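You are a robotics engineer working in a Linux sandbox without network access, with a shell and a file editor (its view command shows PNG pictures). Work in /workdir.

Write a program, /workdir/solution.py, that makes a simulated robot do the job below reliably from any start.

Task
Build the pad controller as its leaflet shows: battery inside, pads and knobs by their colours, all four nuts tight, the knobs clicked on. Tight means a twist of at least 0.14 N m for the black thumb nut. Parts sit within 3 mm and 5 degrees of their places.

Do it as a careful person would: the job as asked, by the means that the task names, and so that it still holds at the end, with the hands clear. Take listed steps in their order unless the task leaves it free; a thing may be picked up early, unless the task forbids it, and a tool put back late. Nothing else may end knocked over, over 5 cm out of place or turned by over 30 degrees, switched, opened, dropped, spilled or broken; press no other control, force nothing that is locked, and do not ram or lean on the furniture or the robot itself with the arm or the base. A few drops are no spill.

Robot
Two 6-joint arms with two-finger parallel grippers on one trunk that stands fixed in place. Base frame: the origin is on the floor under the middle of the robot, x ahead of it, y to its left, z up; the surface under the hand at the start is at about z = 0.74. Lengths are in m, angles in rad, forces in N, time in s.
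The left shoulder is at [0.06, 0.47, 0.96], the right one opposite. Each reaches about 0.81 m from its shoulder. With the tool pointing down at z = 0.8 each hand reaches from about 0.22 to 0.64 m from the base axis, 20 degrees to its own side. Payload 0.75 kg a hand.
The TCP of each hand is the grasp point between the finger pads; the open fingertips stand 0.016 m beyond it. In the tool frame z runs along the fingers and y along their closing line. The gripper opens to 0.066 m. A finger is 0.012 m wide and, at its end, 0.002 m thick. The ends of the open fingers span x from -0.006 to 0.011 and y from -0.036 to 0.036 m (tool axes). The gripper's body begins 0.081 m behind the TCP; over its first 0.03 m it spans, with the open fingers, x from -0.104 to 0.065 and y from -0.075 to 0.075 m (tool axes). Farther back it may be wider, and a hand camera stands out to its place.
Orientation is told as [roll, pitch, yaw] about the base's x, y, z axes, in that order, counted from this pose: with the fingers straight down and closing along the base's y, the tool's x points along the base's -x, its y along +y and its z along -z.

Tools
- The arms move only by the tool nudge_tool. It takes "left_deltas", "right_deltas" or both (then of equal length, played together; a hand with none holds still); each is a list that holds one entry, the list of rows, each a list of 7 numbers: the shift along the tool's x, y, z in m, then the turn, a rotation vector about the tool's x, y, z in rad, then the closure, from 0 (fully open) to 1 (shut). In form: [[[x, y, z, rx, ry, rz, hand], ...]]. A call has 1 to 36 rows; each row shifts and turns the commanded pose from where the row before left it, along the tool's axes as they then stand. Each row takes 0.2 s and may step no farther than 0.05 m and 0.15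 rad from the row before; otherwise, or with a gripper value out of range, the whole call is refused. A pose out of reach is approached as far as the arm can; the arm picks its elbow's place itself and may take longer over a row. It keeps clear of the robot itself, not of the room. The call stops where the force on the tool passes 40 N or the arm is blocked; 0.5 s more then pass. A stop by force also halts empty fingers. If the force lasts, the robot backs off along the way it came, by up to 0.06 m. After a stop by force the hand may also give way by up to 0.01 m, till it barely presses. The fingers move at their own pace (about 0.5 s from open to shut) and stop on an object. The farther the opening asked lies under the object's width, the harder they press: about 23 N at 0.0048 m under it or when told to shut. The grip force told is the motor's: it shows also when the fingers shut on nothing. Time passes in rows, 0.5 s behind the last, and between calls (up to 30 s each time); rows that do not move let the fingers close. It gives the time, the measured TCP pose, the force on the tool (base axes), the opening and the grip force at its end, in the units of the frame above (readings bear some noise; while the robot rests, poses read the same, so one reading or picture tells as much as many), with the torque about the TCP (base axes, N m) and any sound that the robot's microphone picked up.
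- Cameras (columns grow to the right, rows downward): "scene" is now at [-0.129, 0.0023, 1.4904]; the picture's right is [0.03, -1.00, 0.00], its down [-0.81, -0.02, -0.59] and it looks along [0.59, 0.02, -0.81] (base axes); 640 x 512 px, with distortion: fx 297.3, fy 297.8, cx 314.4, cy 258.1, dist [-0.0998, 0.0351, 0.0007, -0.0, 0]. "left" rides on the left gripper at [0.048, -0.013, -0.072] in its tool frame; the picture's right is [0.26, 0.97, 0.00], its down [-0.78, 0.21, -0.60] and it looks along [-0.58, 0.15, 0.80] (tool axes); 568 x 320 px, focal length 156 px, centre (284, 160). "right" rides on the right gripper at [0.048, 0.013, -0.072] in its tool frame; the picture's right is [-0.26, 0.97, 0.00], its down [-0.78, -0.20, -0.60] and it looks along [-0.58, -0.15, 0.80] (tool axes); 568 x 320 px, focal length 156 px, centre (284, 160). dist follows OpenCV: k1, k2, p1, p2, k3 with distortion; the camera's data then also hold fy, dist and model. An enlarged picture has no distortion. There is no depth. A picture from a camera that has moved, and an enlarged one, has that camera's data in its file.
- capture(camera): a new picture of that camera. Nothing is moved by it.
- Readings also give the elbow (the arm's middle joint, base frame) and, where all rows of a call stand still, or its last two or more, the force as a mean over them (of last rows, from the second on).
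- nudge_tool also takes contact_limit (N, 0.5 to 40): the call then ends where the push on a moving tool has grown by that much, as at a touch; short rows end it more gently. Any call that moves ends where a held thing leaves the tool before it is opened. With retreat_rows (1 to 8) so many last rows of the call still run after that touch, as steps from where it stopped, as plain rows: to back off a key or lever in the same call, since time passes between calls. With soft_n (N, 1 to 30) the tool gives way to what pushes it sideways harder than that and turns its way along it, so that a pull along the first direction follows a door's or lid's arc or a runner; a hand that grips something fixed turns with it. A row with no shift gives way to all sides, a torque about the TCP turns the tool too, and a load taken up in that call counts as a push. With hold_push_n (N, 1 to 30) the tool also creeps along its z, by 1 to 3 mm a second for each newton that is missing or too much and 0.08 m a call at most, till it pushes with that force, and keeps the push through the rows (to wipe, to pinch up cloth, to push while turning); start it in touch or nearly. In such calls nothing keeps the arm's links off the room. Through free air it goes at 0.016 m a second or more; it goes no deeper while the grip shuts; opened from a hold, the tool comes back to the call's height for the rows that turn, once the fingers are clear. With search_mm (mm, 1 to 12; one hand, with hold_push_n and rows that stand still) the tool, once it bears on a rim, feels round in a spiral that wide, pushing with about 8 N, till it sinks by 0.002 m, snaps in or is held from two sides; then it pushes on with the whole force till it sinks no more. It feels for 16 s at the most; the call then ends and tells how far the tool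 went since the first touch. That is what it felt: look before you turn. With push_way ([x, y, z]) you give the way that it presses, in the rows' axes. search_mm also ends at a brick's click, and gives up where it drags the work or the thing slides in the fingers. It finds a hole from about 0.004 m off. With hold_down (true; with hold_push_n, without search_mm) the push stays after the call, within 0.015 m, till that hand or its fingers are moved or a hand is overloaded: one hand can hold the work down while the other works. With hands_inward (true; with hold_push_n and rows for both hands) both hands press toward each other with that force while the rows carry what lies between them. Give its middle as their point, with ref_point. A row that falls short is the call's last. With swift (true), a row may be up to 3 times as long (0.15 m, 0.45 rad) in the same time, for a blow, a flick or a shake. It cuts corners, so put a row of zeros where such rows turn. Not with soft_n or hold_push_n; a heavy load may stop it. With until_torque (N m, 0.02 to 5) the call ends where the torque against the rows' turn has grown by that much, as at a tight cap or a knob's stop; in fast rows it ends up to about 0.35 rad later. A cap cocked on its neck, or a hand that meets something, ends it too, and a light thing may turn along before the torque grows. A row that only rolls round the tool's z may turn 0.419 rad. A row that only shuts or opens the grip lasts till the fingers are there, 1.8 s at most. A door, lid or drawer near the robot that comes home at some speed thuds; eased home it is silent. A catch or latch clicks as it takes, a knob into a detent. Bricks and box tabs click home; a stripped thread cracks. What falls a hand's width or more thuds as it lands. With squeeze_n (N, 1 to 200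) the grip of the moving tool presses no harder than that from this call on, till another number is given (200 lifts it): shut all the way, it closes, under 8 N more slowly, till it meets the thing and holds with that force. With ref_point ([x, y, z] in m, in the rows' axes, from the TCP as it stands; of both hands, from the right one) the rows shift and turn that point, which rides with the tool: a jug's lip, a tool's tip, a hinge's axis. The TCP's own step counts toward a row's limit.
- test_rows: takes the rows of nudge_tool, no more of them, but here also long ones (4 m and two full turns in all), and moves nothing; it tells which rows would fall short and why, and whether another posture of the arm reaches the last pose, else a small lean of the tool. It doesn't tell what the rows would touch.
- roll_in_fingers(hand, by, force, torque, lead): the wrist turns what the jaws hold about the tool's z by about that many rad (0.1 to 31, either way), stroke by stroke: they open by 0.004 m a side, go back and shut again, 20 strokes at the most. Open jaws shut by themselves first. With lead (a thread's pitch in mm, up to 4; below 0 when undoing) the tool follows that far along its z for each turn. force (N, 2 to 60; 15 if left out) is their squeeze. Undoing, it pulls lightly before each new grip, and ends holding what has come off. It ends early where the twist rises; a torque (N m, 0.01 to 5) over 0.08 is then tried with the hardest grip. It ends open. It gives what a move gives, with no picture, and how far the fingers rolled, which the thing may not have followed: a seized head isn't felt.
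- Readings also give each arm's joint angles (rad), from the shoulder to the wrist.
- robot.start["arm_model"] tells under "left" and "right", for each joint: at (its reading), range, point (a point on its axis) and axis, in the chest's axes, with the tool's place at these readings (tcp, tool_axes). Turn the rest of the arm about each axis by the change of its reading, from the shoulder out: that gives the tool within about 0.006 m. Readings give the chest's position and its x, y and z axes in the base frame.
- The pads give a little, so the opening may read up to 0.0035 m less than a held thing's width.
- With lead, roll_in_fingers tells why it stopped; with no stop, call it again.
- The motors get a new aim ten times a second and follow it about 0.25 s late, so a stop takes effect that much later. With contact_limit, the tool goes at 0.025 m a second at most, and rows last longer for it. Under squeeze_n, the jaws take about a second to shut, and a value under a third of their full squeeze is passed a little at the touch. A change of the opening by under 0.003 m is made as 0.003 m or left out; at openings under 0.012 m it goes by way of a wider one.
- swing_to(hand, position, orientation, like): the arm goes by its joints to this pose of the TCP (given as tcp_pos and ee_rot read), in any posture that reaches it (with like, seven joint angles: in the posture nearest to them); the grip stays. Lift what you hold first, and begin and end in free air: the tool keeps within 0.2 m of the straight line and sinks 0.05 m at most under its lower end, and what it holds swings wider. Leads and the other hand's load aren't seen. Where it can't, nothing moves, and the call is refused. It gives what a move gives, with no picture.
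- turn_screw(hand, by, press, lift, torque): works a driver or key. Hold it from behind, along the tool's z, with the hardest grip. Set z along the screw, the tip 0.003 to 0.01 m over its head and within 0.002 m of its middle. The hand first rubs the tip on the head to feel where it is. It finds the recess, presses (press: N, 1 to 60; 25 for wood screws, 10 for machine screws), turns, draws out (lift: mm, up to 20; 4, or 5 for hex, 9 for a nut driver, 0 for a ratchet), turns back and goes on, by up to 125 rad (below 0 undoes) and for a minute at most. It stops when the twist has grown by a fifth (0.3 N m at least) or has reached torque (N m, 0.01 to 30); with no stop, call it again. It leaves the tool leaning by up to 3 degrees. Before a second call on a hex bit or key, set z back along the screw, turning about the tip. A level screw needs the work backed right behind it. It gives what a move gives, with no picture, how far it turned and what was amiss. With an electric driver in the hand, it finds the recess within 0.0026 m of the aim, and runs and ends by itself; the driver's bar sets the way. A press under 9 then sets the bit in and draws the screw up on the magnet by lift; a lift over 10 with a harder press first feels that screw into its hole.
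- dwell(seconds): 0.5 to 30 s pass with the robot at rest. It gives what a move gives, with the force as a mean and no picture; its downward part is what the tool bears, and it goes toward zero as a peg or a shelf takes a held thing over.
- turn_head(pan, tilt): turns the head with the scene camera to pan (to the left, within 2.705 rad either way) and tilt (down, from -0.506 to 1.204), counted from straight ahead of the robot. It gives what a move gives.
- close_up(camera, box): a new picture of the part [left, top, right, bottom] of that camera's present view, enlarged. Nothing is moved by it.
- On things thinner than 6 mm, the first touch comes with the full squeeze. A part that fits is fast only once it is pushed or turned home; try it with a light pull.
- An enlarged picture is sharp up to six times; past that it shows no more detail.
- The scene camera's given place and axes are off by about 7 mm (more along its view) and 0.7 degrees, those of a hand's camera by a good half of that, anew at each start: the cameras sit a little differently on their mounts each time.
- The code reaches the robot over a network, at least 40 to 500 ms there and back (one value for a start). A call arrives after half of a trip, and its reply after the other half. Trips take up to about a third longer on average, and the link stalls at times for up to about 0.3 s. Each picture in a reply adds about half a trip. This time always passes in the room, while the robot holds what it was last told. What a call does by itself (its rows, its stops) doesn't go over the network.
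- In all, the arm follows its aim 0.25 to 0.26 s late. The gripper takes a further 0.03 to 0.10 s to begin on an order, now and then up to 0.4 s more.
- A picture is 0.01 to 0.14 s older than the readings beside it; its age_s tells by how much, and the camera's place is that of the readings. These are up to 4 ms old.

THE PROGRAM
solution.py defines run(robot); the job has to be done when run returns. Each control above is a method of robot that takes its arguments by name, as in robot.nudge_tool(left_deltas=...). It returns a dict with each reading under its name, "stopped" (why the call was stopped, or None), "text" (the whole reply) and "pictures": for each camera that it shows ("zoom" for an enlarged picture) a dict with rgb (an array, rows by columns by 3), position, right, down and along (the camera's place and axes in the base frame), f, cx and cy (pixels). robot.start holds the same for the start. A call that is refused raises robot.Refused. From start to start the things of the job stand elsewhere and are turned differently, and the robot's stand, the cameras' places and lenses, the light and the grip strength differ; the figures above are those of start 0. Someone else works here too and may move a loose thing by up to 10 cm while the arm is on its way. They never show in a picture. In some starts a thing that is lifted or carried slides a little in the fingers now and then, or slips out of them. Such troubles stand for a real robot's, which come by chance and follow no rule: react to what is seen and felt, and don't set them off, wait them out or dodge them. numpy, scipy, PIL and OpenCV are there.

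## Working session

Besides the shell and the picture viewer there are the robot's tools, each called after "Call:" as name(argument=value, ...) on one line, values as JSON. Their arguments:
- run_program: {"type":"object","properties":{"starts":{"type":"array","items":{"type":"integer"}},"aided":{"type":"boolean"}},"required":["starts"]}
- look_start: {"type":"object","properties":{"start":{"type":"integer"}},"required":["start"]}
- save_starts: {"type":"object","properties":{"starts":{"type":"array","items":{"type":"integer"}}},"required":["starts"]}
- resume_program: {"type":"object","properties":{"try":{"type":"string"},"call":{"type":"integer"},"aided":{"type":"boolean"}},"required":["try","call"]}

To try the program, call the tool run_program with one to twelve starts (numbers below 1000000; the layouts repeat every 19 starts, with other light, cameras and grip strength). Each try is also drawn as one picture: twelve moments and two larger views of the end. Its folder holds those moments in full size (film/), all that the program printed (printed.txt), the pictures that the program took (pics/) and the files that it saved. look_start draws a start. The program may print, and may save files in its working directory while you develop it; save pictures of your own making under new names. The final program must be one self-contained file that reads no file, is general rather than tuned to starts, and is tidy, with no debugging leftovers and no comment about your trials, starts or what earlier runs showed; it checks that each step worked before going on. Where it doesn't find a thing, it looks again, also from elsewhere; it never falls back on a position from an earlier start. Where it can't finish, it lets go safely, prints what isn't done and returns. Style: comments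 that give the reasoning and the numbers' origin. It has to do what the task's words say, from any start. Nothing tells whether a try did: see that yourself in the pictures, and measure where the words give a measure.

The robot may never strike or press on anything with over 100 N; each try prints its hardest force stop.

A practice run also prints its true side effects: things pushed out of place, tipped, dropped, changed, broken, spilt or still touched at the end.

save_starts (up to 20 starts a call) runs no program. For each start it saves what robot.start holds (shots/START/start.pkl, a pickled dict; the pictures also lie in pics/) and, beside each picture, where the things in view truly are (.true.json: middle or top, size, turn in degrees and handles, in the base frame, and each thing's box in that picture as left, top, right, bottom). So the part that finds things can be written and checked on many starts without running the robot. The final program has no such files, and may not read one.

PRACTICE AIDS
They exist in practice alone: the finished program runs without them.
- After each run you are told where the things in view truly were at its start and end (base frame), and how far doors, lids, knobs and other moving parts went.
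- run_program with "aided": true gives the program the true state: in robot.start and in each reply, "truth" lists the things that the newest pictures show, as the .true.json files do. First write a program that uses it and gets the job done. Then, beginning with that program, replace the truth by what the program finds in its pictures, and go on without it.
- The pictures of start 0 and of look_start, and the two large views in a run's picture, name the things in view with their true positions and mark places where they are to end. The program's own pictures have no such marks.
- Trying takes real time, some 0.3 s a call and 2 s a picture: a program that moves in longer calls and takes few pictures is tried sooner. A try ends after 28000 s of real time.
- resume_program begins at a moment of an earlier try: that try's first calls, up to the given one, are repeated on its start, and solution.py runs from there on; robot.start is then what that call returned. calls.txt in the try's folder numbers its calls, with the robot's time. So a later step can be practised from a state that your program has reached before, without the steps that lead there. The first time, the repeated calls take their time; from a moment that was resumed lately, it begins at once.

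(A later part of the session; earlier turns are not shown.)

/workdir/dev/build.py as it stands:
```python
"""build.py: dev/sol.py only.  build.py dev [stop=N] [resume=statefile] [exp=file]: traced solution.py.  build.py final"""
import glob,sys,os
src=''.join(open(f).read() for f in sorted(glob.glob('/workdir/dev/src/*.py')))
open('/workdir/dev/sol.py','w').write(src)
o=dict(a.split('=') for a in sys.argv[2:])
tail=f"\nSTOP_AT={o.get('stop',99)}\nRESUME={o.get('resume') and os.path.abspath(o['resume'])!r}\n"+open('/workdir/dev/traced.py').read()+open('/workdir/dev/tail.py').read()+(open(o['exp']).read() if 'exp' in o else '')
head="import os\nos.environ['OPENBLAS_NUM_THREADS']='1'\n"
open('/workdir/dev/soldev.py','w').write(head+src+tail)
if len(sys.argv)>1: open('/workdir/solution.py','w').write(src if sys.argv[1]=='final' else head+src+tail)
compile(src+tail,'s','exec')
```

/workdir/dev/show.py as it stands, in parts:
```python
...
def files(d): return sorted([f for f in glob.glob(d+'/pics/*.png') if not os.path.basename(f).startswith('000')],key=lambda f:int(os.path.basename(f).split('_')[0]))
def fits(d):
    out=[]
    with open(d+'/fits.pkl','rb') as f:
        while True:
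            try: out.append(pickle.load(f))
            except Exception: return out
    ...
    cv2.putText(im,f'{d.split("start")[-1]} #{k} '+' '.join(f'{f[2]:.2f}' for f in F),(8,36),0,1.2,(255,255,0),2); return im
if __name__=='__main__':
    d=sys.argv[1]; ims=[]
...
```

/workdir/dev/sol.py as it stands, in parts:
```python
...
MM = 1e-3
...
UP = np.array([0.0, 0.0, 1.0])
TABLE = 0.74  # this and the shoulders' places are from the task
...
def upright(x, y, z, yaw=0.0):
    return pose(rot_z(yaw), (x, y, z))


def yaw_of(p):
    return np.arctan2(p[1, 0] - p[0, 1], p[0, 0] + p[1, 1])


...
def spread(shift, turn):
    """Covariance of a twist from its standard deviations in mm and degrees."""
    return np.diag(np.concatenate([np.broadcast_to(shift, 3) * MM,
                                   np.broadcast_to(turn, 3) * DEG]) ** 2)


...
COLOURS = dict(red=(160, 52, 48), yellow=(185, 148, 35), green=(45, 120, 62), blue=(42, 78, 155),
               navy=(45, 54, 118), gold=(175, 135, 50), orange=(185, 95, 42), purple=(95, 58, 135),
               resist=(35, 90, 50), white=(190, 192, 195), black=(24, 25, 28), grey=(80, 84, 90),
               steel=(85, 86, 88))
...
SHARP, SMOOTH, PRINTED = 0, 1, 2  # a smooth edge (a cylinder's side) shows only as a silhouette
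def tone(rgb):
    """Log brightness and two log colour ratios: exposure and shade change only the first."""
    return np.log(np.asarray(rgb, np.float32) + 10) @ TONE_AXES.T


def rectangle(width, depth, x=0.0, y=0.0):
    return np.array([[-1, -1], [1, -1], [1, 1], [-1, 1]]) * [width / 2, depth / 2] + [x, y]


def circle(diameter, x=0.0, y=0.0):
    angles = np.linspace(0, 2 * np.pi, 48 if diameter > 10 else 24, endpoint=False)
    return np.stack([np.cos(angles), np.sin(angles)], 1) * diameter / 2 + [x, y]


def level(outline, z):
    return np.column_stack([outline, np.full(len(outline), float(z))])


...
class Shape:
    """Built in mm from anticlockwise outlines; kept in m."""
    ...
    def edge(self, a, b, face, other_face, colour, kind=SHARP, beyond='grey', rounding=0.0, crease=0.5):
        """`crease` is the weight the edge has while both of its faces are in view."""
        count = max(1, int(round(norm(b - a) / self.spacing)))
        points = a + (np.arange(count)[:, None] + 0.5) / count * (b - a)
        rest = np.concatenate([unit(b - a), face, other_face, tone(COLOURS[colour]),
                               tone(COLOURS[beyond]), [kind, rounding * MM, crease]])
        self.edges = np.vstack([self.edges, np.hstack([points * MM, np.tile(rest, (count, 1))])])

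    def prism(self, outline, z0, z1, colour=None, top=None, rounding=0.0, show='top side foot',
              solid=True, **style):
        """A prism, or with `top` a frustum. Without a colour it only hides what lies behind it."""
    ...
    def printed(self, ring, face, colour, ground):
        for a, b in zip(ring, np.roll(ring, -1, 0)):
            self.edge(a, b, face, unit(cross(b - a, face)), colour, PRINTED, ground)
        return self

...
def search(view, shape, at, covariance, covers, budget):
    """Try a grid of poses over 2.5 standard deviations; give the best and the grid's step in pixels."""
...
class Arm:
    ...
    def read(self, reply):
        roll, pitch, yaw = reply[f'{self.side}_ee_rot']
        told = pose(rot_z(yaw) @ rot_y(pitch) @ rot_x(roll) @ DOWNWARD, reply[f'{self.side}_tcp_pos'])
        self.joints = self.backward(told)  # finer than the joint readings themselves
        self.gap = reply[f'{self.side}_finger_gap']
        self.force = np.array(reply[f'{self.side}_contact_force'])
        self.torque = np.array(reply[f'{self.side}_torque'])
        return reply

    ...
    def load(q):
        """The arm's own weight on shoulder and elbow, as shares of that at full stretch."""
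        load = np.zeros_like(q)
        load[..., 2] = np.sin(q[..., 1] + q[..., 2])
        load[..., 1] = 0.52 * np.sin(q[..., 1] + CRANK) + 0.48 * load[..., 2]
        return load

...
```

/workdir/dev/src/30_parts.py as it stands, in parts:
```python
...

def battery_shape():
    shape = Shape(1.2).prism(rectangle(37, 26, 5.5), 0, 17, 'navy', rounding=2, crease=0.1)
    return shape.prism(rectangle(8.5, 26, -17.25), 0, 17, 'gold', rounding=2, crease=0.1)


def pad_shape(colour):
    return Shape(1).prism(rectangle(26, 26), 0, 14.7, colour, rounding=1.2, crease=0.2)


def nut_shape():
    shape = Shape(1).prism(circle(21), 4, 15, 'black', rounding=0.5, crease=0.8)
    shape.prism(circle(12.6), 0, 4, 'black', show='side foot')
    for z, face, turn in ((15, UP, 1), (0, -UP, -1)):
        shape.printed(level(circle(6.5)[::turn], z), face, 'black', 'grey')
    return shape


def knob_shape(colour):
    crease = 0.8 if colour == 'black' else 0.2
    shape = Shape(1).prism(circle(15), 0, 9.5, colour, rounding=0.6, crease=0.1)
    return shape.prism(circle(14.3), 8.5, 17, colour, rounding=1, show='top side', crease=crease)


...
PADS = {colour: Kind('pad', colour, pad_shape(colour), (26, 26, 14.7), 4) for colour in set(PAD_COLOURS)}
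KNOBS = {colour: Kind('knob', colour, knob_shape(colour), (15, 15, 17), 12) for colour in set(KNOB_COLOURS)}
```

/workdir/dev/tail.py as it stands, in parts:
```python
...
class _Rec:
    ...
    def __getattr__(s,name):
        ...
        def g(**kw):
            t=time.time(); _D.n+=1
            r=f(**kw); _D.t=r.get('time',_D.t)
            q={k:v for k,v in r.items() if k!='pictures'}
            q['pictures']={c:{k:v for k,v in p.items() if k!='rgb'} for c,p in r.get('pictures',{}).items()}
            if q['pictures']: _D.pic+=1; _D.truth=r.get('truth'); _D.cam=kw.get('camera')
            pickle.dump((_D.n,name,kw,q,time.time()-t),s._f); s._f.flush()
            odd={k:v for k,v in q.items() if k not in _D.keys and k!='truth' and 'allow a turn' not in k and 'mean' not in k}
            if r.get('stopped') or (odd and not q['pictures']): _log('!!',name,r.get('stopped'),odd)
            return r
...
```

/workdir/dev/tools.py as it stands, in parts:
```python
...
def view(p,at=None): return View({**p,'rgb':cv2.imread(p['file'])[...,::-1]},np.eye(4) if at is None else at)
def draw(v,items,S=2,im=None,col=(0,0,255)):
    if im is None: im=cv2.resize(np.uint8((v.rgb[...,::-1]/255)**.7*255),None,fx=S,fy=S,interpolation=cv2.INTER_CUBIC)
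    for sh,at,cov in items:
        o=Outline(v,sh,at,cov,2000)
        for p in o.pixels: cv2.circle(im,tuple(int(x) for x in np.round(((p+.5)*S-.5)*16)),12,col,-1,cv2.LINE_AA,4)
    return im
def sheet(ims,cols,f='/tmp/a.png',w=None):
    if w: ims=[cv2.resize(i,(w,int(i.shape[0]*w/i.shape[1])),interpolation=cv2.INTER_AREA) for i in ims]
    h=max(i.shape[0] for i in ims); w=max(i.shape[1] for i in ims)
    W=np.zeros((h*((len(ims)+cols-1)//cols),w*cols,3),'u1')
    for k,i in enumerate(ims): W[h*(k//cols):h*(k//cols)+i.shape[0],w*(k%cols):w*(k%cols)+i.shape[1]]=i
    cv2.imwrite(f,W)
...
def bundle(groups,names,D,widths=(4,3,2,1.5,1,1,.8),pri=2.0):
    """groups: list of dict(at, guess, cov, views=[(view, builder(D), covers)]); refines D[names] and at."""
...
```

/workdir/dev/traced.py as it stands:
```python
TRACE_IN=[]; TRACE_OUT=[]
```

View /tmp/a.png

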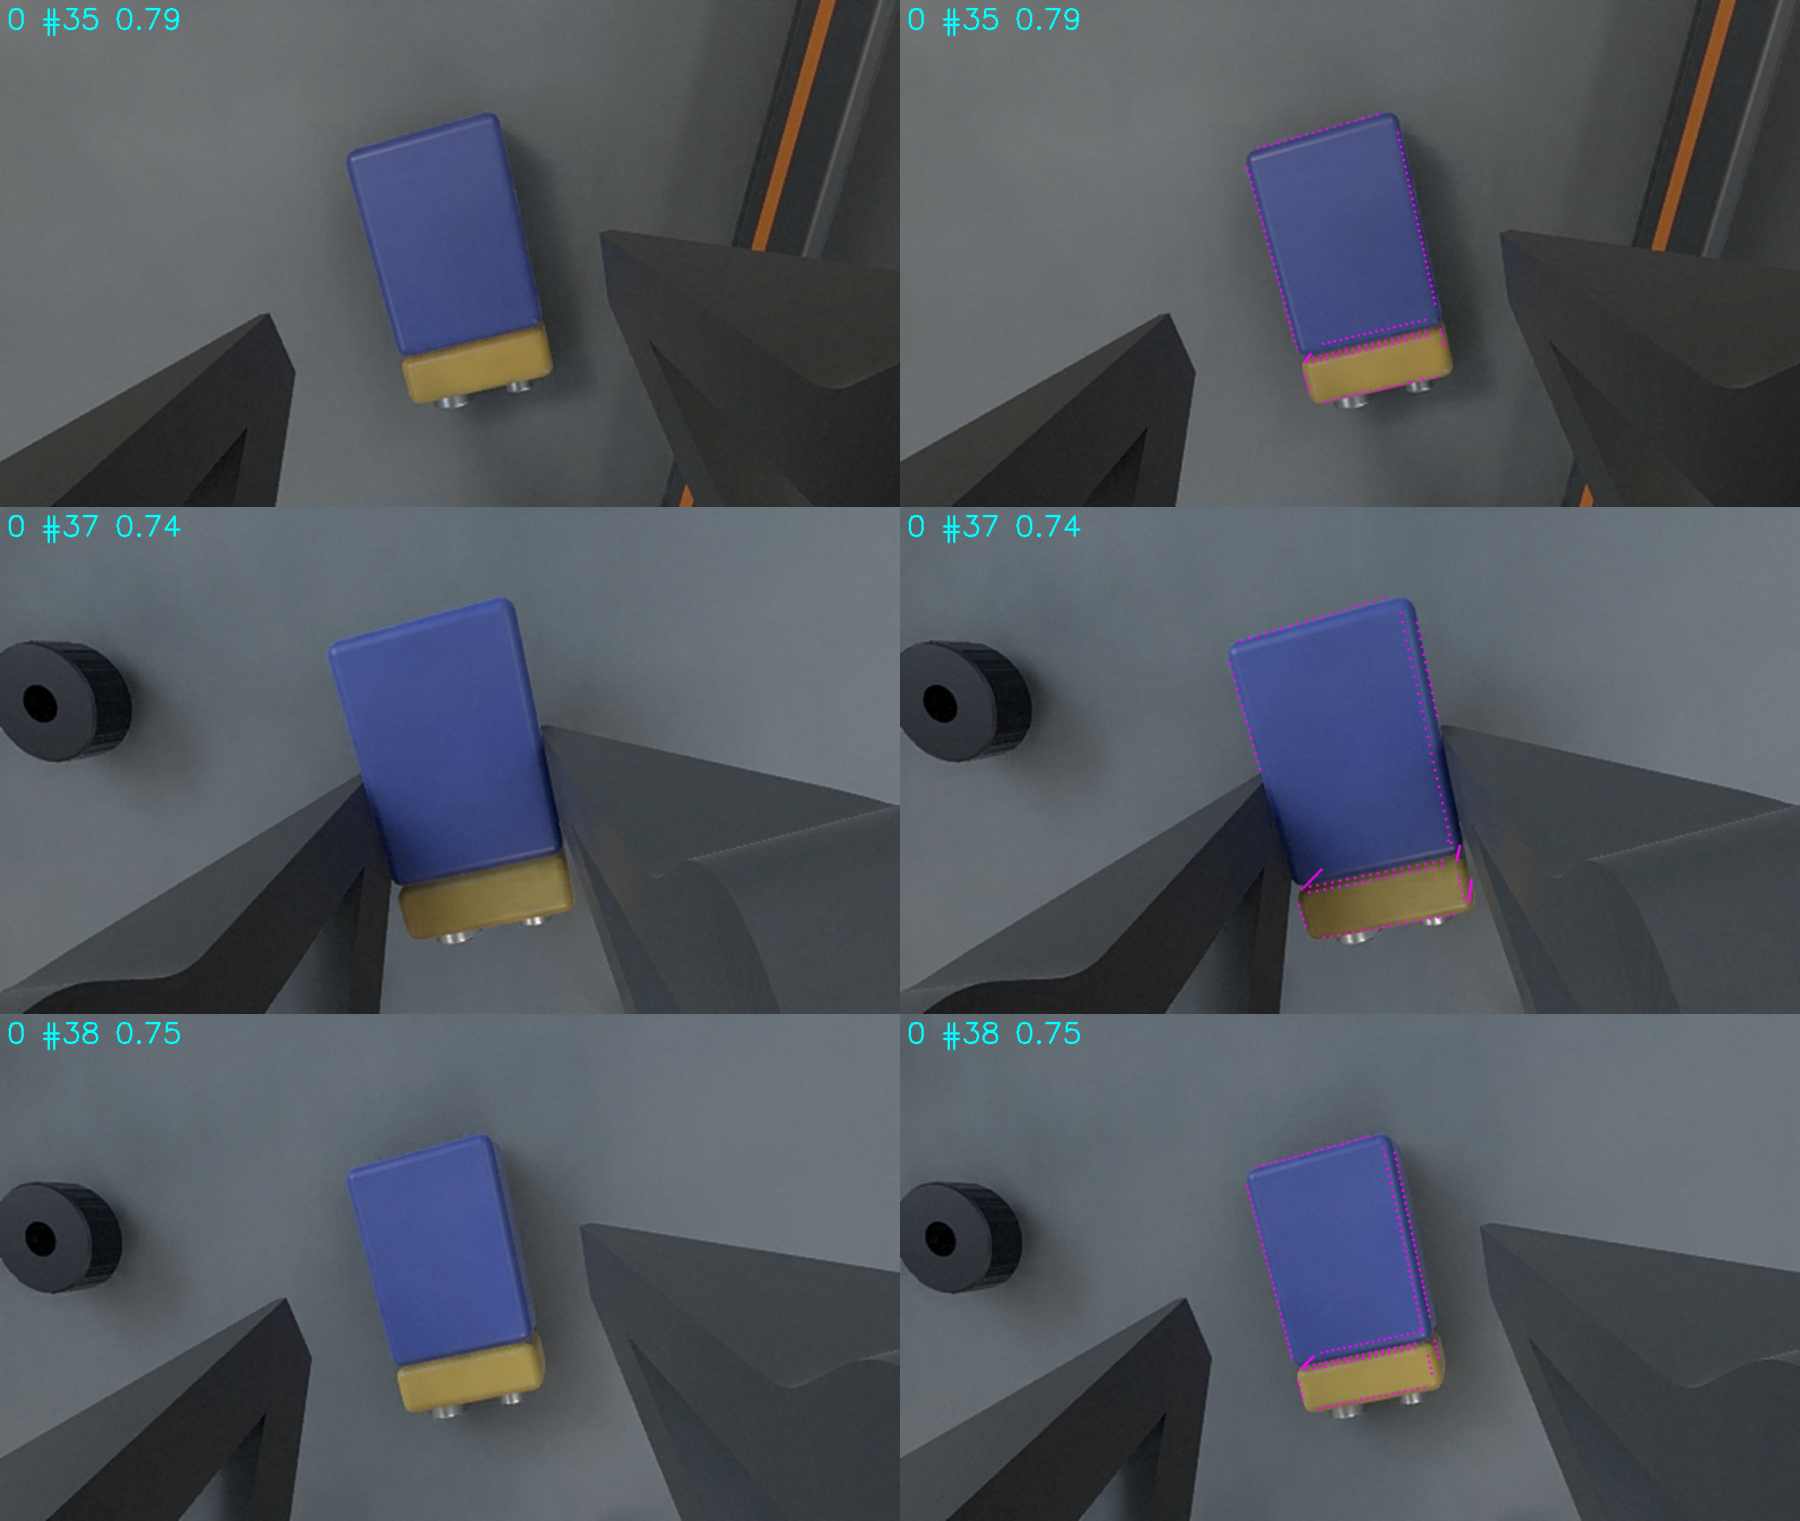

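```bash
cd /workdir && python - <<'E'
import re
p='dev/src/30_parts.py'; s=open(p).read()
a=s.index('def battery_shape'); b=s.index('def pad_shape')
s=s[:a]+'''def battery_shape():
    shape = Shape(1.2).prism(rectangle(45.5, 26, 1.25), 0, 17, 'navy', rounding=1.5, crease=0.1)
    shape.edges[shape.edges[:, 0] < -13 * MM, 12:15] = tone(COLOURS['gold'])
    shape.edge(np.array([-13, -11.5, 16]), np.array([-13, 11.5, 16]), UP, np.array([1, 0, 0]), 'gold', PRINTED, 'navy')
    return shape


'''+s[b:]
open(p,'w').write(s)
p='dev/tail.py'; s=open(p).read()
print('allow a turn' in s)
E
python dev/build.py
cat > dev/refit.py <<'E'
"""refit.py what rundirs... : refit part sizes on hand views ('sight' fits of parts resting on the bench)"""
import sys,pickle,re; sys.path.insert(0,'/workdir/dev')
from tools import *
from show import files,fits
def views(d,name,who='sight'):
    L=[x for x in load(d) if x[3]['pictures']]; fs=files(d); F=fits(d); T=open(d+'/trace.txt').read().split('\n'); A=load(d)
    for i,l in enumerate(T):
        m=re.search(r'fit#(\d+) '+who+' ',l)
        if m and re.search(r'sight (left|right) [a-z ]*'+name+r'\(',T[i+1]):
            k=int(m.group(1)); f=[f for f in F if f[0]==k][-1]; x=L[k-1]; p=dict(list(x[3]['pictures'].values())[0]); p['file']=fs[k-1+len(fs)-len(L)]
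            side=x[2]['camera']; gap=[y[3][side+'_finger_gap'] for y in A if y[0]<=x[0] and side+'_finger_gap' in y[3]][-1]
            yield view(p,f[4]),f[7],f[2],side,gap
def battery(D):
    shape = Shape(1.2).prism(rectangle(D['l'], D['w'], 24-D['l']/2), 0, D['h'], 'navy', rounding=D['r'], crease=0.1)
    shape.edges[shape.edges[:, 0] < -13 * MM, 12:15] = tone(COLOURS['gold'])
    shape.edge(np.array([D['g'], -11.5, 16]), np.array([D['g'], 11.5, 16]), UP, np.array([1, 0, 0]), 'gold', PRINTED, 'navy')
    return shape
def nut(D):
    shape = Shape(1).prism(circle(D['d']), D['z0'], D['h'], 'black', rounding=0.5, crease=0.8)
    shape.prism(circle(D['d0']), 0, D['z0'], 'black', show='side foot')
    shape.printed(level(circle(D['bore']), D['h']), UP, 'black', 'grey')
    return shape
def knob(c):
    def f(D):
        crease = 0.8 if c == 'black' else 0.2
        shape = Shape(1).prism(circle(D['d0']), 0, D['z0'], c, rounding=0.6, crease=0.1)
        return shape.prism(circle(D['d']), 8.5, D['h'], c, rounding=1, show='top side', crease=crease)
    return f
def pad(c): return lambda D: Shape(1).prism(rectangle(D['w'], D['w']), 0, D['h'], c, rounding=D['r'], crease=0.2)
if __name__=='__main__':
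    what=sys.argv[1]
    B,D,names={'battery':({'battery':battery},dict(l=45.5,w=26,h=17,r=1.5,g=-13),'l w g'),'nut':({'nut':nut},dict(d=21,z0=4,h=15,d0=12.6,bore=6.5),'d z0 h bore'),
      'knob':({c+' knob':knob(c) for c in KNOBS},dict(d0=15,z0=9.5,d=14.3,h=17),'d0 z0 d h'),'pad':({c+' pad':pad(c) for c in PADS},dict(w=26,h=14.7,r=1.2),'w h r')}[what]
    G=[]
    for d in sys.argv[2:]:
        for n,b in B.items():
            for v,at,s,side,gap in views(d,n):
                if abs(at[2,3]-TABLE)<0.006 and s>.6:
                    e=v.at[:3,3]; m=at[:3,3]+[0,0,.012]; m=e+(m-e)*(TABLE+.012-e[2])/(m[2]-e[2])
                    g=upright(m[0],m[1],TABLE,yaw_of(at)); G.append(dict(at=g,guess=g,cov=spread([3,3,.5],[.2,.2,3]),views=[(v,b,[])]))
    print(len(G)); bundle(G,names.split(),D,widths=(3,2,1.5,1,1,.8)); print(np.array([g['at'][2,3]*1e3-740 for g in G]))
    sheet([draw(g['views'][0][0],[(g['views'][0][1](D),g['at'],[])]) for g in G[:6]],2,w=900)
E
python dev/refit.py battery runs/010_start0;  python dev/refit.py nut runs/010_start0; python dev/refit.py knob runs/010_start0
```

```text
True
2
{'l': (44.78, 0.13), 'w': (26.24, 0.09), 'g': (-11.85, 0.11)}
[ 0.29 -0.28]
2
{'d': (20.53, 0.27), 'z0': (4.79, 1.35), 'h': (15.48, 1.22), 'bore': (6.47, 0.1)}
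[0.02 0.  ]
2
{'d0': (14.99, 0.06), 'z0': (15.77, 0.16), 'd': (14.68, 0.06), 'h': (17.0, 2.0)}
[ 0.36 -0.45]
```

View /tmp/a.png

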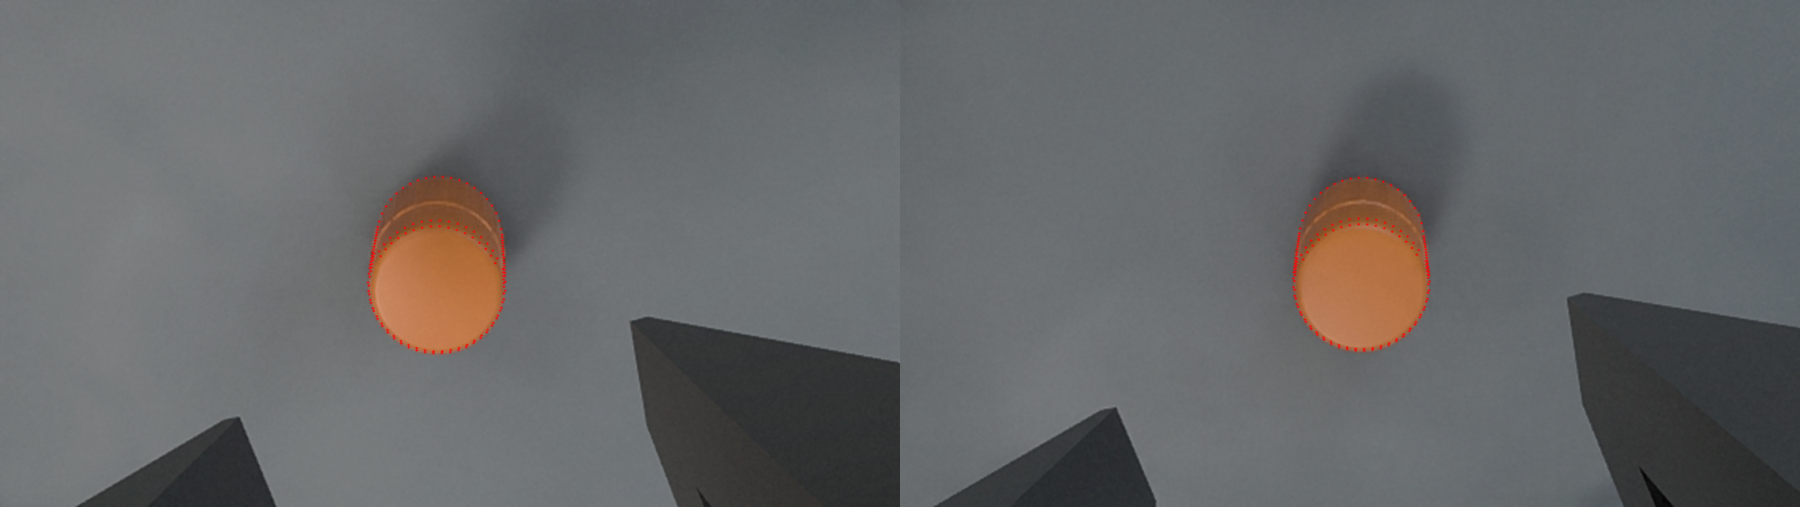

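```bash
cd /workdir && python - <<'E'
p='dev/src/30_parts.py'; s=open(p).read()
s=s.replace("rectangle(45.5, 26, 1.25), 0, 17, 'navy'","rectangle(44.7, 26.1, 1.65), 0, 17, 'navy'").replace("< -13 * MM","< -12 * MM").replace("[-13, -11.5, 16]), np.array([-13, 11.5, 16])","[-12, -11.5, 16]), np.array([-12, 11.5, 16])")
s=s.replace("circle(21), 4, 15","circle(20.7), 4, 15").replace("circle(14.3), 8.5, 17","circle(14.7), 8.5, 17")
open(p,'w').write(s)
E
python dev/build.py dev stop=5 resume=runs/010_start0/state_0145_slot0.pkl; sed -n '143,147p' runs/010_start0/calls.txt | cut -c1-150
```

```text
143 210.4 s close_up
144 210.6 s close_up
145 210.8 s close_up
146 212.8 s close_up
147 212.8 s close_up
```

Call:
resume_program(try="010_start0", call=145, aided=true)

```text
start 0: the program ran to its end; ended at 394 s after 174 calls; force stops 0; side effects: none; picture: runs/011_start0/film.png
truly, at the start (base frame, m): pad controller case middle [0.54, -0.005, 0.765], turned -90.0 degrees; block battery middle [0.42, 0.005, 0.748], turned 113.0 degrees; green circuit board middle [0.477, 0.258, 0.768], turned 37.0 degrees; yellow drum pad middle [0.422, 0.118, 0.747], turned 8.0 degrees; green drum pad middle [0.318, 0.308, 0.747], turned -93.0 degrees; blue drum pad middle [0.287, 0.108, 0.747], turned -78.0 degrees; red drum pad middle [0.314, 0.25, 0.747], turned 108.0 degrees; green drum pad middle [0.35, 0.114, 0.747], turned 85.0 degrees; white face plate middle [0.574, -0.271, 0.759], turned -91.0 degrees; black thumb nut middle [0.393, -0.054, 0.747], turned 16.0 degrees; black thumb nut middle [0.381, -0.11, 0.747], turned 36.0 degrees; black thumb nut middle [0.359, -0.188, 0.747], turned -59.0 degrees; black thumb nut middle [0.457, -0.303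, 0.747], turned 77.0 degrees; small orange knob middle [0.321, 0.018, 0.748], turned 103.0 degrees; small black knob middle [0.397, -0.24, 0.748], turned -150.0 degrees; small purple knob middle [0.286, -0.158, 0.748], turned 51.0 degrees
truly, at the end (base frame, m): pad controller case middle [0.369, -0.006, 0.765], turned -180.0 degrees; block battery middle [0.371, -0.006, 0.758], turned -180.0 degrees; green circuit board middle [0.37, -0.005, 0.779], turned -180.0 degrees; red drum pad middle [0.424, -0.007, 0.777], turned -180.0 degrees; yellow drum pad middle [0.388, -0.007, 0.777], turned -1.0 degrees; green drum pad middle [0.318, 0.308, 0.747], turned -93.0 degrees; blue drum pad middle [0.402, 0.248, 0.747], turned -2.0 degrees; blue drum pad middle [0.287, 0.108, 0.747], turned -78.0 degrees; red drum pad middle [0.314, 0.25, 0.747], turned 108.0 degrees; yellow drum pad middle [0.464, 0.28, 0.747], turned -90.0 degrees; green drum pad middle [0.352, -0.007, 0.777], turned 89.0 degrees; white face plate middle [0.574, -0.271, 0.759], turned -91.0 degrees; black thumb nut middle [0.318, 0.171, 0.747], turned 106.0 degrees; black thumb nut middle [0.381, -0.11, 0.747], turned 36.0 degrees; black thumb nut middle [0.359, -0.188, 0.747], turned -59.0 degrees; black thumb nut middle [0.457, -0.303, 0.747], turned 77.0 degrees
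Trying again, as no battery is to be seen.
calls 319 pics 41 real 173 cpu 8
```

```bash
cd /workdir && grep -v "locate" runs/011_start0/trace.txt | cut -c1-200
```

```text
 145      0 > step slot battery [0. 0.]
 145      0   TROUBLE step no battery is to be seen
 145      0 > recover 
 145      0   > look_round 
 145      0     > survey 
 151      0     survey  = None case(372.1 -15.9 -0.4 y-180.0 t0.1); board(480.5 248.0 16.2 y36.7 t2.0); plate(575.0 -282.1 17.9 y-91.5 t0.0); yellow pad(424.2 107.7 -0.0 y8.6 t0.2); blue pad(289.7 97.
 151      0 > step slot battery [0. 0.]
 151      0   next_move battery(378.5 -326.6 -0.0 y-61.1 t0.0) (372.1 -15.9 5.3 y-180.0 t0.1) True = move right c0.8 lean10 at[-0.7  0.   6.9] gy0 ->(372.1 -15.9 5.3 y-180.0 t0.1) True   
 151      0   > pick battery(378.5 -326.6 -0.0 y-61.1 t0.0) move right c0.8 lean10 at[-0.7  0.   6.9] gy0 ->(372.1 -15.9 5.3 y-180.0 t0.1)
 153    218       fit#7 sight s0.91 L167 d[-0.3  0.2 -0.3  0.4 -0.1  0.1]
 153    218     sight right battery(378.5 -326.6 -0.0 y-61.1 t0.0) = True (378.5 -326.2 -0.3 y-61.0 t0.4) true-est [-0.5  9.2 -0.2] y-61.0 t0  
 154    219     settle (381.3 -331.5 37.6 y-60.9 t10.0) 1.50 = 1.27   
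 155    220     settle (381.3 -331.5 24.6 y-60.9 t10.0) 0.60 = 0.43   
 157    221     fingers_to 0 = . gap 25.3 tool(380.9 -331.4 21.9 y-61.1 t9.9)  
 159    222       fit#8 sight_load s0.84 L161 d[-0.2  0.1 -0.1  0.1  0.6 -0.5]
 159    222     sight_load right = None held tip-in-part [-0.8 -0.1  7.3] up-in-tool [ 9.4 -0.3] gap 25.3 true-est [-0.7  8.9  0.5] y-61.0 t1  
 159    222   > mount right slot battery [0. 0.] (0.0 -0.0 -734.3 y0.0 t0.0)
 162    234       fit#9 sight_load s0.81 L134 d[ 1.2  0.2 -1.6  2.5 -2.7  0.5]
 162    234     sight_load right = None held tip-in-part [-1.6  0.1  8.9] up-in-tool [12.1 -2.8] gap 25.3 true-est [-2.4  9.4  1.4] y-180.0 t0  
 163    234       fit#10 sight s0.95 L446 d[ 0.3 -0.5  1.9 -0.2 -0.3 -0. ]
 163    234     sight right case(372.1 -15.9 -0.4 y-180.0 t0.1) = True (371.8 -15.4 1.5 y-180.0 t0.2) true-est [-2.9  9.5 -1.7] y-180.0 t0  
 164    235     settle (366.3 -16.3 44.9 y179.6 t12.3) 1.20 arr(4, 3) = 1.12   
 171    240     settle (366.3 -16.3 41.9 y179.6 t12.3) 0.40 arr(4, 3) = 1.75  [7 calls] 
 176    244     lower right (366.3 -16.3 30.9 y179.6 t12.3) 3.50 = 2.46 F[-1.4  0.2  5.3] tool(368.1 -16.2 33.4 y179.6 t12.4) [5 calls] 
 177    246     fingers_to 31.70 = . gap 31.4 tool(368.4 -17.1 33.9 y179.7 t12.4)  
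 179    249     fingers_to 66.00 = . gap 65.9 tool(369.7 -17.7 74.8 y179.3 t12.5)  
 180    249       fit#11 sight s0.84 L1002 d[-0.1 -0.2  0.1 -0.  -0.   0. ]
 180    249     sight right case(371.8 -15.4 1.5 y-180.0 t0.2) = True (371.9 -15.2 1.6 y-180.0 t0.3) true-est [-3.   9.3 -1.8] y-180.0 t0  
 181    249       fit#12 sight s0.89 L142 d[ 0.7  0.9 -1.9  1.2  0.7  0.7]
 181    249     sight right battery(373.7 -15.2 9.7 y-180.0 t0.4) = True (373.0 -16.1 7.7 y-179.3 t1.0) true-est [-1.9  8.9  1.8] y-180.0 t6  
 181    249 > step slot board [0. 0.]
 181    249   next_move board(480.5 248.0 16.2 y36.7 t2.0) (372.0 -15.3 28.2 y-180.0 t0.3) True = move left c1.5 lean-20 at[-1.4 45.   4.3] gy180 ->(372.0 -15.3 28.2 y-180.0 t0.3) True   
 181    249   > pick board(480.5 248.0 16.2 y36.7 t2.0) move left c1.5 lean-20 at[-1.4 45.   4.3] gy180 ->(372.0 -15.3 28.2 y-180.0 t0.3)
 185    264       fit#13 sight s0.95 L2120 d[-0.3  0.1  0.3  0.2  0.  -0. ]
 185    264     sight left board(480.5 248.0 16.2 y36.7 t2.0) = True (480.2 247.9 16.5 y36.6 t2.1) true-est [-3.  10.5  1. ] y37.0 t2  
 186    266     settle (453.3 283.5 54.0 y-143.2 t18.2) 1.50 = 0.81   
 190    269     settle (453.3 283.5 41.0 y-143.2 t18.2) 0.60 = 0.56  [4 calls] 
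 192    271     fingers_to 0 = . gap 12.5 tool(453.4 283.3 38.4 y-143.2 t18.0)  
 194    272       fit#14 sight_load s0.94 L1305 d[ 0.5 -0.1  0.3  0.   0.   0. ]
 194    272     sight_load left = None held tip-in-part [-1.7 45.1  4.4] up-in-tool [-19.8   0.2] gap 12.5 true-est [-4.2 10.8  0.8] y37.0 t2  
 194    272   > mount left slot board [0. 0.] (0.0 -0.0 -713.4 y0.0 t0.0)
 197    282       fit#15 sight_load s0.92 L1308 d[ 0.   0.  -0.1  0.  -0.1  0. ]
 197    282     sight_load left = None held tip-in-part [-1.7 45.   4.4] up-in-tool [-19.9   0.2] gap 12.5 true-est [-1.8  9.9  1.5] y-179.0 t0  
 198    282       fit#16 sight s0.00 L0 d[0. 0. 0. 0. 0. 0.]
 198    282     sight left case(371.9 -15.2 1.6 y-180.0 t0.3) = False (371.9 -15.2 1.6 y-180.0 t0.3) true-est [-3.   9.3 -1.8] y-180.0 t0  
 201    284     settle (372.2 -60.4 77.7 y-0.1 t19.7) 1.20 arr(4, 3) = 1.31  [3 calls] 
 208    290     settle (372.2 -60.4 74.7 y-0.1 t19.7) 0.40 arr(4, 3) = 2.70  [7 calls] 
 217    297     lower left (372.2 -60.4 48.9 y-0.1 t19.7) 3.50 = -0.90 F[-1.3 -0.3  3.9] tool(371.7 -60.0 48.0 y-0.3 t19.2) [9 calls] 
 218    298     fingers_to 18.90 = . gap 18.6 tool(371.9 -61.2 46.5 y-0.7 t19.9)  
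 220    300     fingers_to 66.00 = . gap 65.9 tool(372.1 -62.3 90.2 y-0.8 t19.9)  
 221    300       fit#17 sight s0.78 L518 d[ 0.6  0.6 -2.4 -0.2  0.1 -0.3]
 221    300     sight left case(371.9 -15.2 1.6 y-180.0 t0.3) = True (371.3 -15.7 -0.8 y179.8 t0.3) true-est [-2.4  9.9  0.6] y-180.0 t0  
 222    300       fit#18 sight s0.87 L2130 d[-0.   0.1 -0.8  0.6  0.8  0.1]
 222    300     sight left board(371.5 -14.8 27.6 y179.9 t0.9) = True (371.5 -14.9 26.8 y180.0 t0.1) true-est [-1.5  9.9  1.7] y-180.0 t0  
 222    300   > look_round 
 223    305     > survey 
 228    305     survey  = None case(369.8 -14.7 4.1 y-179.9 t0.3); plate(575.0 -282.1 17.9 y-91.5 t0.0); yellow pad(424.2 107.7 -0.0 y8.6 t0.2); blue pad(289.7 97.8 -0.1 y12.2 t0.2); green pad(320.4 2
 228    305 > step slot red pad [-54.   2.]
 228    305   next_move red pad(475.8 197.2 -0.0 y64.4 t0.0) (423.9 -16.7 32.2 y-179.9 t0.3) True = move left c0.8 lean-10 at[0.7 0.  5.9] gy0 ->(423.9 -16.7 32.2 y0.1 t0.3) True   
 228    305   > pick red pad(475.8 197.2 -0.0 y64.4 t0.0) move left c0.8 lean-10 at[0.7 0.  5.9] gy0 ->(423.9 -16.7 32.2 y0.1 t0.3)
 230    313       fit#24 sight s0.98 L144 d[ 0.2 -0.2 -1.2 -0.   0.1 -0. ]
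 230    313     sight left red pad(475.8 197.2 -0.0 y64.4 t0.0) = True (476.1 197.3 -1.2 y64.3 t0.1) true-est [-3.1 10.7  0.9] y-115.0 t0  
 231    314     settle (476.9 199.0 37.1 y64.3 t9.9) 1.50 = 0.49   
 235    317     settle (476.9 199.0 24.1 y64.3 t9.9) 0.60 = 0.38  [4 calls] 
 237    319     fingers_to 0 = . gap 24.3 tool(477.0 200.1 21.3 y64.5 t10.2)  
 239    320       fit#25 sight_load s0.79 L108 d[-0.1 -0.4  0.2  0.  -0.2  0. ]
 239    320     sight_load left = None held tip-in-part [1.8 0.4 6. ] up-in-tool [-10.1  -0.4] gap 24.3 true-est [-2.7 11.3  1.3] y-116.0 t0  
 239    320   > mount left slot red pad [-54.   2.] (-54.0 2.0 -711.8 y180.0 t0.0)
 241    324       fit#26 sight_load s0.82 L107 d[-0.   0.   0.3  0.2 -1.6 -0.1]
 241    324     sight_load left = None held tip-in-part [2.  0.4 5.6] up-in-tool [-8.5 -0.5] gap 24.3 true-est [-1.2 10.7  0.7] y-180.0 t0  
 242    324       fit#27 sight s0.80 L1278 d[-1.9  0.7 -2.2  0.5  0.4 -0.2]
 242    324     sight left case(369.8 -14.7 4.1 y-179.9 t0.3) = True (371.6 -15.1 1.0 y179.9 t0.3) true-est [-2.5  9.1 -1.2] y-180.0 t0  
 244    326     settle (429.1 -16.6 62.2 y0.2 t8.7) 1.20 arr(4, 3) = 0.81  [2 calls] 
 248    330     settle (429.1 -16.6 59.2 y0.2 t8.7) 0.40 arr(4, 3) = 0.47  [4 calls] 
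 251    332     lower left (429.1 -16.6 51.4 y0.2 t8.7) 3.50 = -1.22 F[-1.   2.5  4.5] tool(428.6 -16.3 50.2 y0.3 t8.4) [3 calls] 
 252    333     fingers_to 30.70 = . gap 30.4 tool(428.1 -15.5 46.7 y0.3 t8.1)  
 254    335     fingers_to 66.00 = . gap 65.9 tool(427.4 -16.9 89.1 y0.4 t8.0)  
 255    335       fit#28 sight s0.80 L1492 d[ 1.2 -0.1 -0.8  0.3 -1.  -0.1]
 255    335     sight left case(371.6 -15.1 1.0 y179.9 t0.3) = True (370.7 -15.0 0.0 y179.8 t0.7) true-est [-2.   8.9 -0.2] y-180.0 t0  
 256    335       fit#29 sight s0.97 L120 d[-0.1  0.2 -0.5  0.1 -0.2 -0.2]
 256    335     sight left red pad(424.9 -17.0 28.2 y-0.0 t0.2) = True (424.8 -16.8 27.6 y-0.2 t0.1) true-est [-1.8 10.8  2. ] y-180.0 t0  
 256    335 > step slot yellow pad [-18.   2.]
 256    335   next_move yellow pad(424.2 107.7 -0.0 y8.6 t0.2) (389.0 -16.9 28.0 y179.8 t0.7) True = move left c0.6 lean-10 at[0.7 0.  5.9] gy0 ->(389.0 -16.9 28.0 y-0.2 t0.7) True   
 256    335   > pick yellow pad(424.2 107.7 -0.0 y8.6 t0.2) move left c0.6 lean-10 at[0.7 0.  5.9] gy0 ->(389.0 -16.9 28.0 y-0.2 t0.7)
 258    338       fit#30 sight s0.96 L144 d[-0.   0.4 -1.4  0.1 -0.  -0.7]
 258    338     sight left yellow pad(424.2 107.7 -0.0 y8.6 t0.2) = True (424.1 108.1 -1.4 y7.9 t0.2) true-est [-2.1  9.9  1.1] y8.0 t0  
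 259    339     settle (425.9 108.3 36.9 y7.8 t10.0) 1.50 = 0.58   
 260    340     settle (425.9 108.3 23.9 y7.8 t10.0) 0.60 = 0.43   
 262    342     fingers_to 0 = . gap 24.6 tool(425.7 109.3 20.1 y8.2 t9.8)  
 264    343       fit#31 sight_load s0.90 L98 d[ 0.8 -0.3 -0.5 -0.3 -2.6 -0.2]
 264    343     sight_load left = None held tip-in-part [-0.   0.3  5.6] up-in-tool [-7.2  0.4] gap 24.3 true-est [-2.4 10.1  2.4] y8.0 t0  
 264    343   > mount left slot yellow pad [-18.   2.] (-18.0 2.0 -711.8 y180.0 t0.0)
 266    346       fit#32 sight_load s0.87 L105 d[-0.2  0.1  0.3  1.7 -0.   1.2]
 266    346     sight_load left = None held tip-in-part [0.2 0.3 5.2] up-in-tool [-7.2 -1.4] gap 24.3 true-est [-2.  10.4  2.4] y0.0 t3  
 267    346       fit#33 sight s0.77 L1448 d[-0.3 -0.3  0.1 -0.1  0.5  0.1]
 267    346     sight left case(370.7 -15.0 0.0 y179.8 t0.7) = True (371.1 -14.7 0.1 y179.9 t0.3) true-est [-2.1  8.6 -0.3] y-180.0 t0  
 270    349     settle (391.4 -15.8 60.6 y-0.7 t7.2) 1.20 arr(4, 3) = 1.18  [3 calls] 
 274    352     settle (391.4 -15.8 57.6 y-0.7 t7.2) 0.40 arr(4, 3) = 0.40  [4 calls] 
 277    354     lower left (391.4 -15.8 49.8 y-0.7 t7.2) 3.50 = 0.05 F[ 1.2 -1.2  3. ] tool(392.3 -16.2 49.9 y-0.7 t7.5) [3 calls] 
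 278    355     fingers_to 30.70 = . gap 30.4 tool(392.4 -15.6 49.3 y-0.7 t7.5)  
 280    358     fingers_to 66.00 = . gap 65.9 tool(393.7 -16.9 92.0 y-0.8 t7.9)  
 281    358       fit#34 sight s0.73 L2348 d[-0.3  0.  -0.4  0.1 -0.4 -0.2]
 281    358     sight left case(371.1 -14.7 0.1 y179.9 t0.3) = True (371.6 -14.8 -0.3 y179.7 t0.6) true-est [-2.8  8.6  0.1] y-180.0 t0  
 282    358       fit#35 sight s0.92 L120 d[ 0.1  0.3 -0.9  0.  -0.2 -1.1]
 282    358     sight left yellow pad(390.2 -16.9 28.2 y-0.0 t0.3) = True (390.4 -16.6 27.4 y-1.1 t0.4) true-est [-2.3 10.6  2.3] y-1.0 t0  
 282    358 > step slot green pad [18.  2.]
 282    358   next_move green pad(352.3 103.3 -0.0 y-3.8 t0.0) (353.8 -16.5 28.1 y179.7 t0.6) True = move left c0.5 lean0 at[0. 0. 5.] gy0 ->(353.8 -16.5 28.1 y179.7 t0.6) True   
 282    358   > pick green pad(352.3 103.3 -0.0 y-3.8 t0.0) move left c0.5 lean0 at[0. 0. 5.] gy0 ->(353.8 -16.5 28.1 y179.7 t0.6)
 285    367       fit#36 sight s0.99 L132 d[-0.3 -0.4 -1.7 -0.3  0.  -1. ]
 285    367     sight left green pad(352.3 103.3 -0.0 y176.2 t0.0) = True (352.6 103.7 -1.7 y175.1 t0.3) true-est [-2.6 10.4  1.3] y85.0 t0  
 288    370     settle (348.6 103.9 35.3 y175.1 t0.3) 1.50 = 0.52  [3 calls] 
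 292    373     settle (348.6 103.9 22.3 y175.1 t0.3) 0.60 = 0.50  [4 calls] 
 294    375     fingers_to 0 = . gap 24.3 tool(348.3 102.6 19.6 y175.4 t0.3)  
 296    376       fit#37 sight_load s0.80 L107 d[-0.6 -0.4  0.4  0.  -0.1  0.1]
 296    376     sight_load left = None held tip-in-part [0.8 0.4 4.9] up-in-tool [0.1 0. ] gap 24.3 true-est [-2.9  9.7  1.6] y86.0 t0  
 296    376   > mount left slot green pad [18.  2.] (18.0 2.0 -711.8 y0.0 t0.0)
 298    379       fit#38 sight_load s0.94 L98 d[ 0.1  0.4 -0.2  0.1 -0.1 -0.1]
 298    379     sight_load left = None held tip-in-part [0.7 0.  5.1] up-in-tool [ 0.2 -0.1] gap 24.3 true-est [-3.  10.9  1.6] y90.0 t1  
 299    379       fit#39 sight s0.78 L1420 d[-1.9  1.6  0.7  0.4  0.4  0.4]
 299    379     sight left case(371.6 -14.8 -0.3 y179.7 t0.6) = True (373.8 -16.2 0.3 y-179.9 t0.6) true-est [-4.9 10.  -0.5] y-180.0 t0  
 303    382     settle (351.2 -17.8 60.4 y-179.6 t0.5) 1.20 arr(4, 3) = 1.34  [4 calls] 
 310    388     settle (351.2 -17.8 57.4 y-179.6 t0.5) 0.40 arr(4, 3) = 1.26  [7 calls] 
 314    391     lower left (351.2 -17.8 49.6 y-179.6 t0.5) 3.50 = 2.31 F[-0.1 -0.1  6.5] tool(350.7 -18.0 51.9 y-179.5 t0.5) [4 calls] 
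 315    392     fingers_to 30.70 = . gap 30.4 tool(351.2 -17.8 49.0 y-179.4 t0.5)  
 317    394     fingers_to 66.00 = . gap 65.9 tool(351.0 -18.6 91.3 y-179.4 t0.7)  
 318    394       fit#40 sight s0.81 L2320 d[ 1.2 -1.1 -1.4 -0.7 -0.2 -0.1]
 318    394     sight left case(373.8 -16.2 0.3 y-179.9 t0.6) = True (372.7 -15.2 -0.9 y-180.0 t0.3) true-est [-3.9  9.2  0.7] y-180.0 t0  
 319    394       fit#41 sight s0.79 L108 d[ 2.8 -0.9 -3.7 -0.3  0.1 -0.8]
 319    394     sight left green pad(355.4 -18.1 30.9 y-179.8 t0.5) = True (352.6 -17.2 27.1 y179.5 t0.3) true-est [-0.6 10.2  2.5] y89.0 t0  
```

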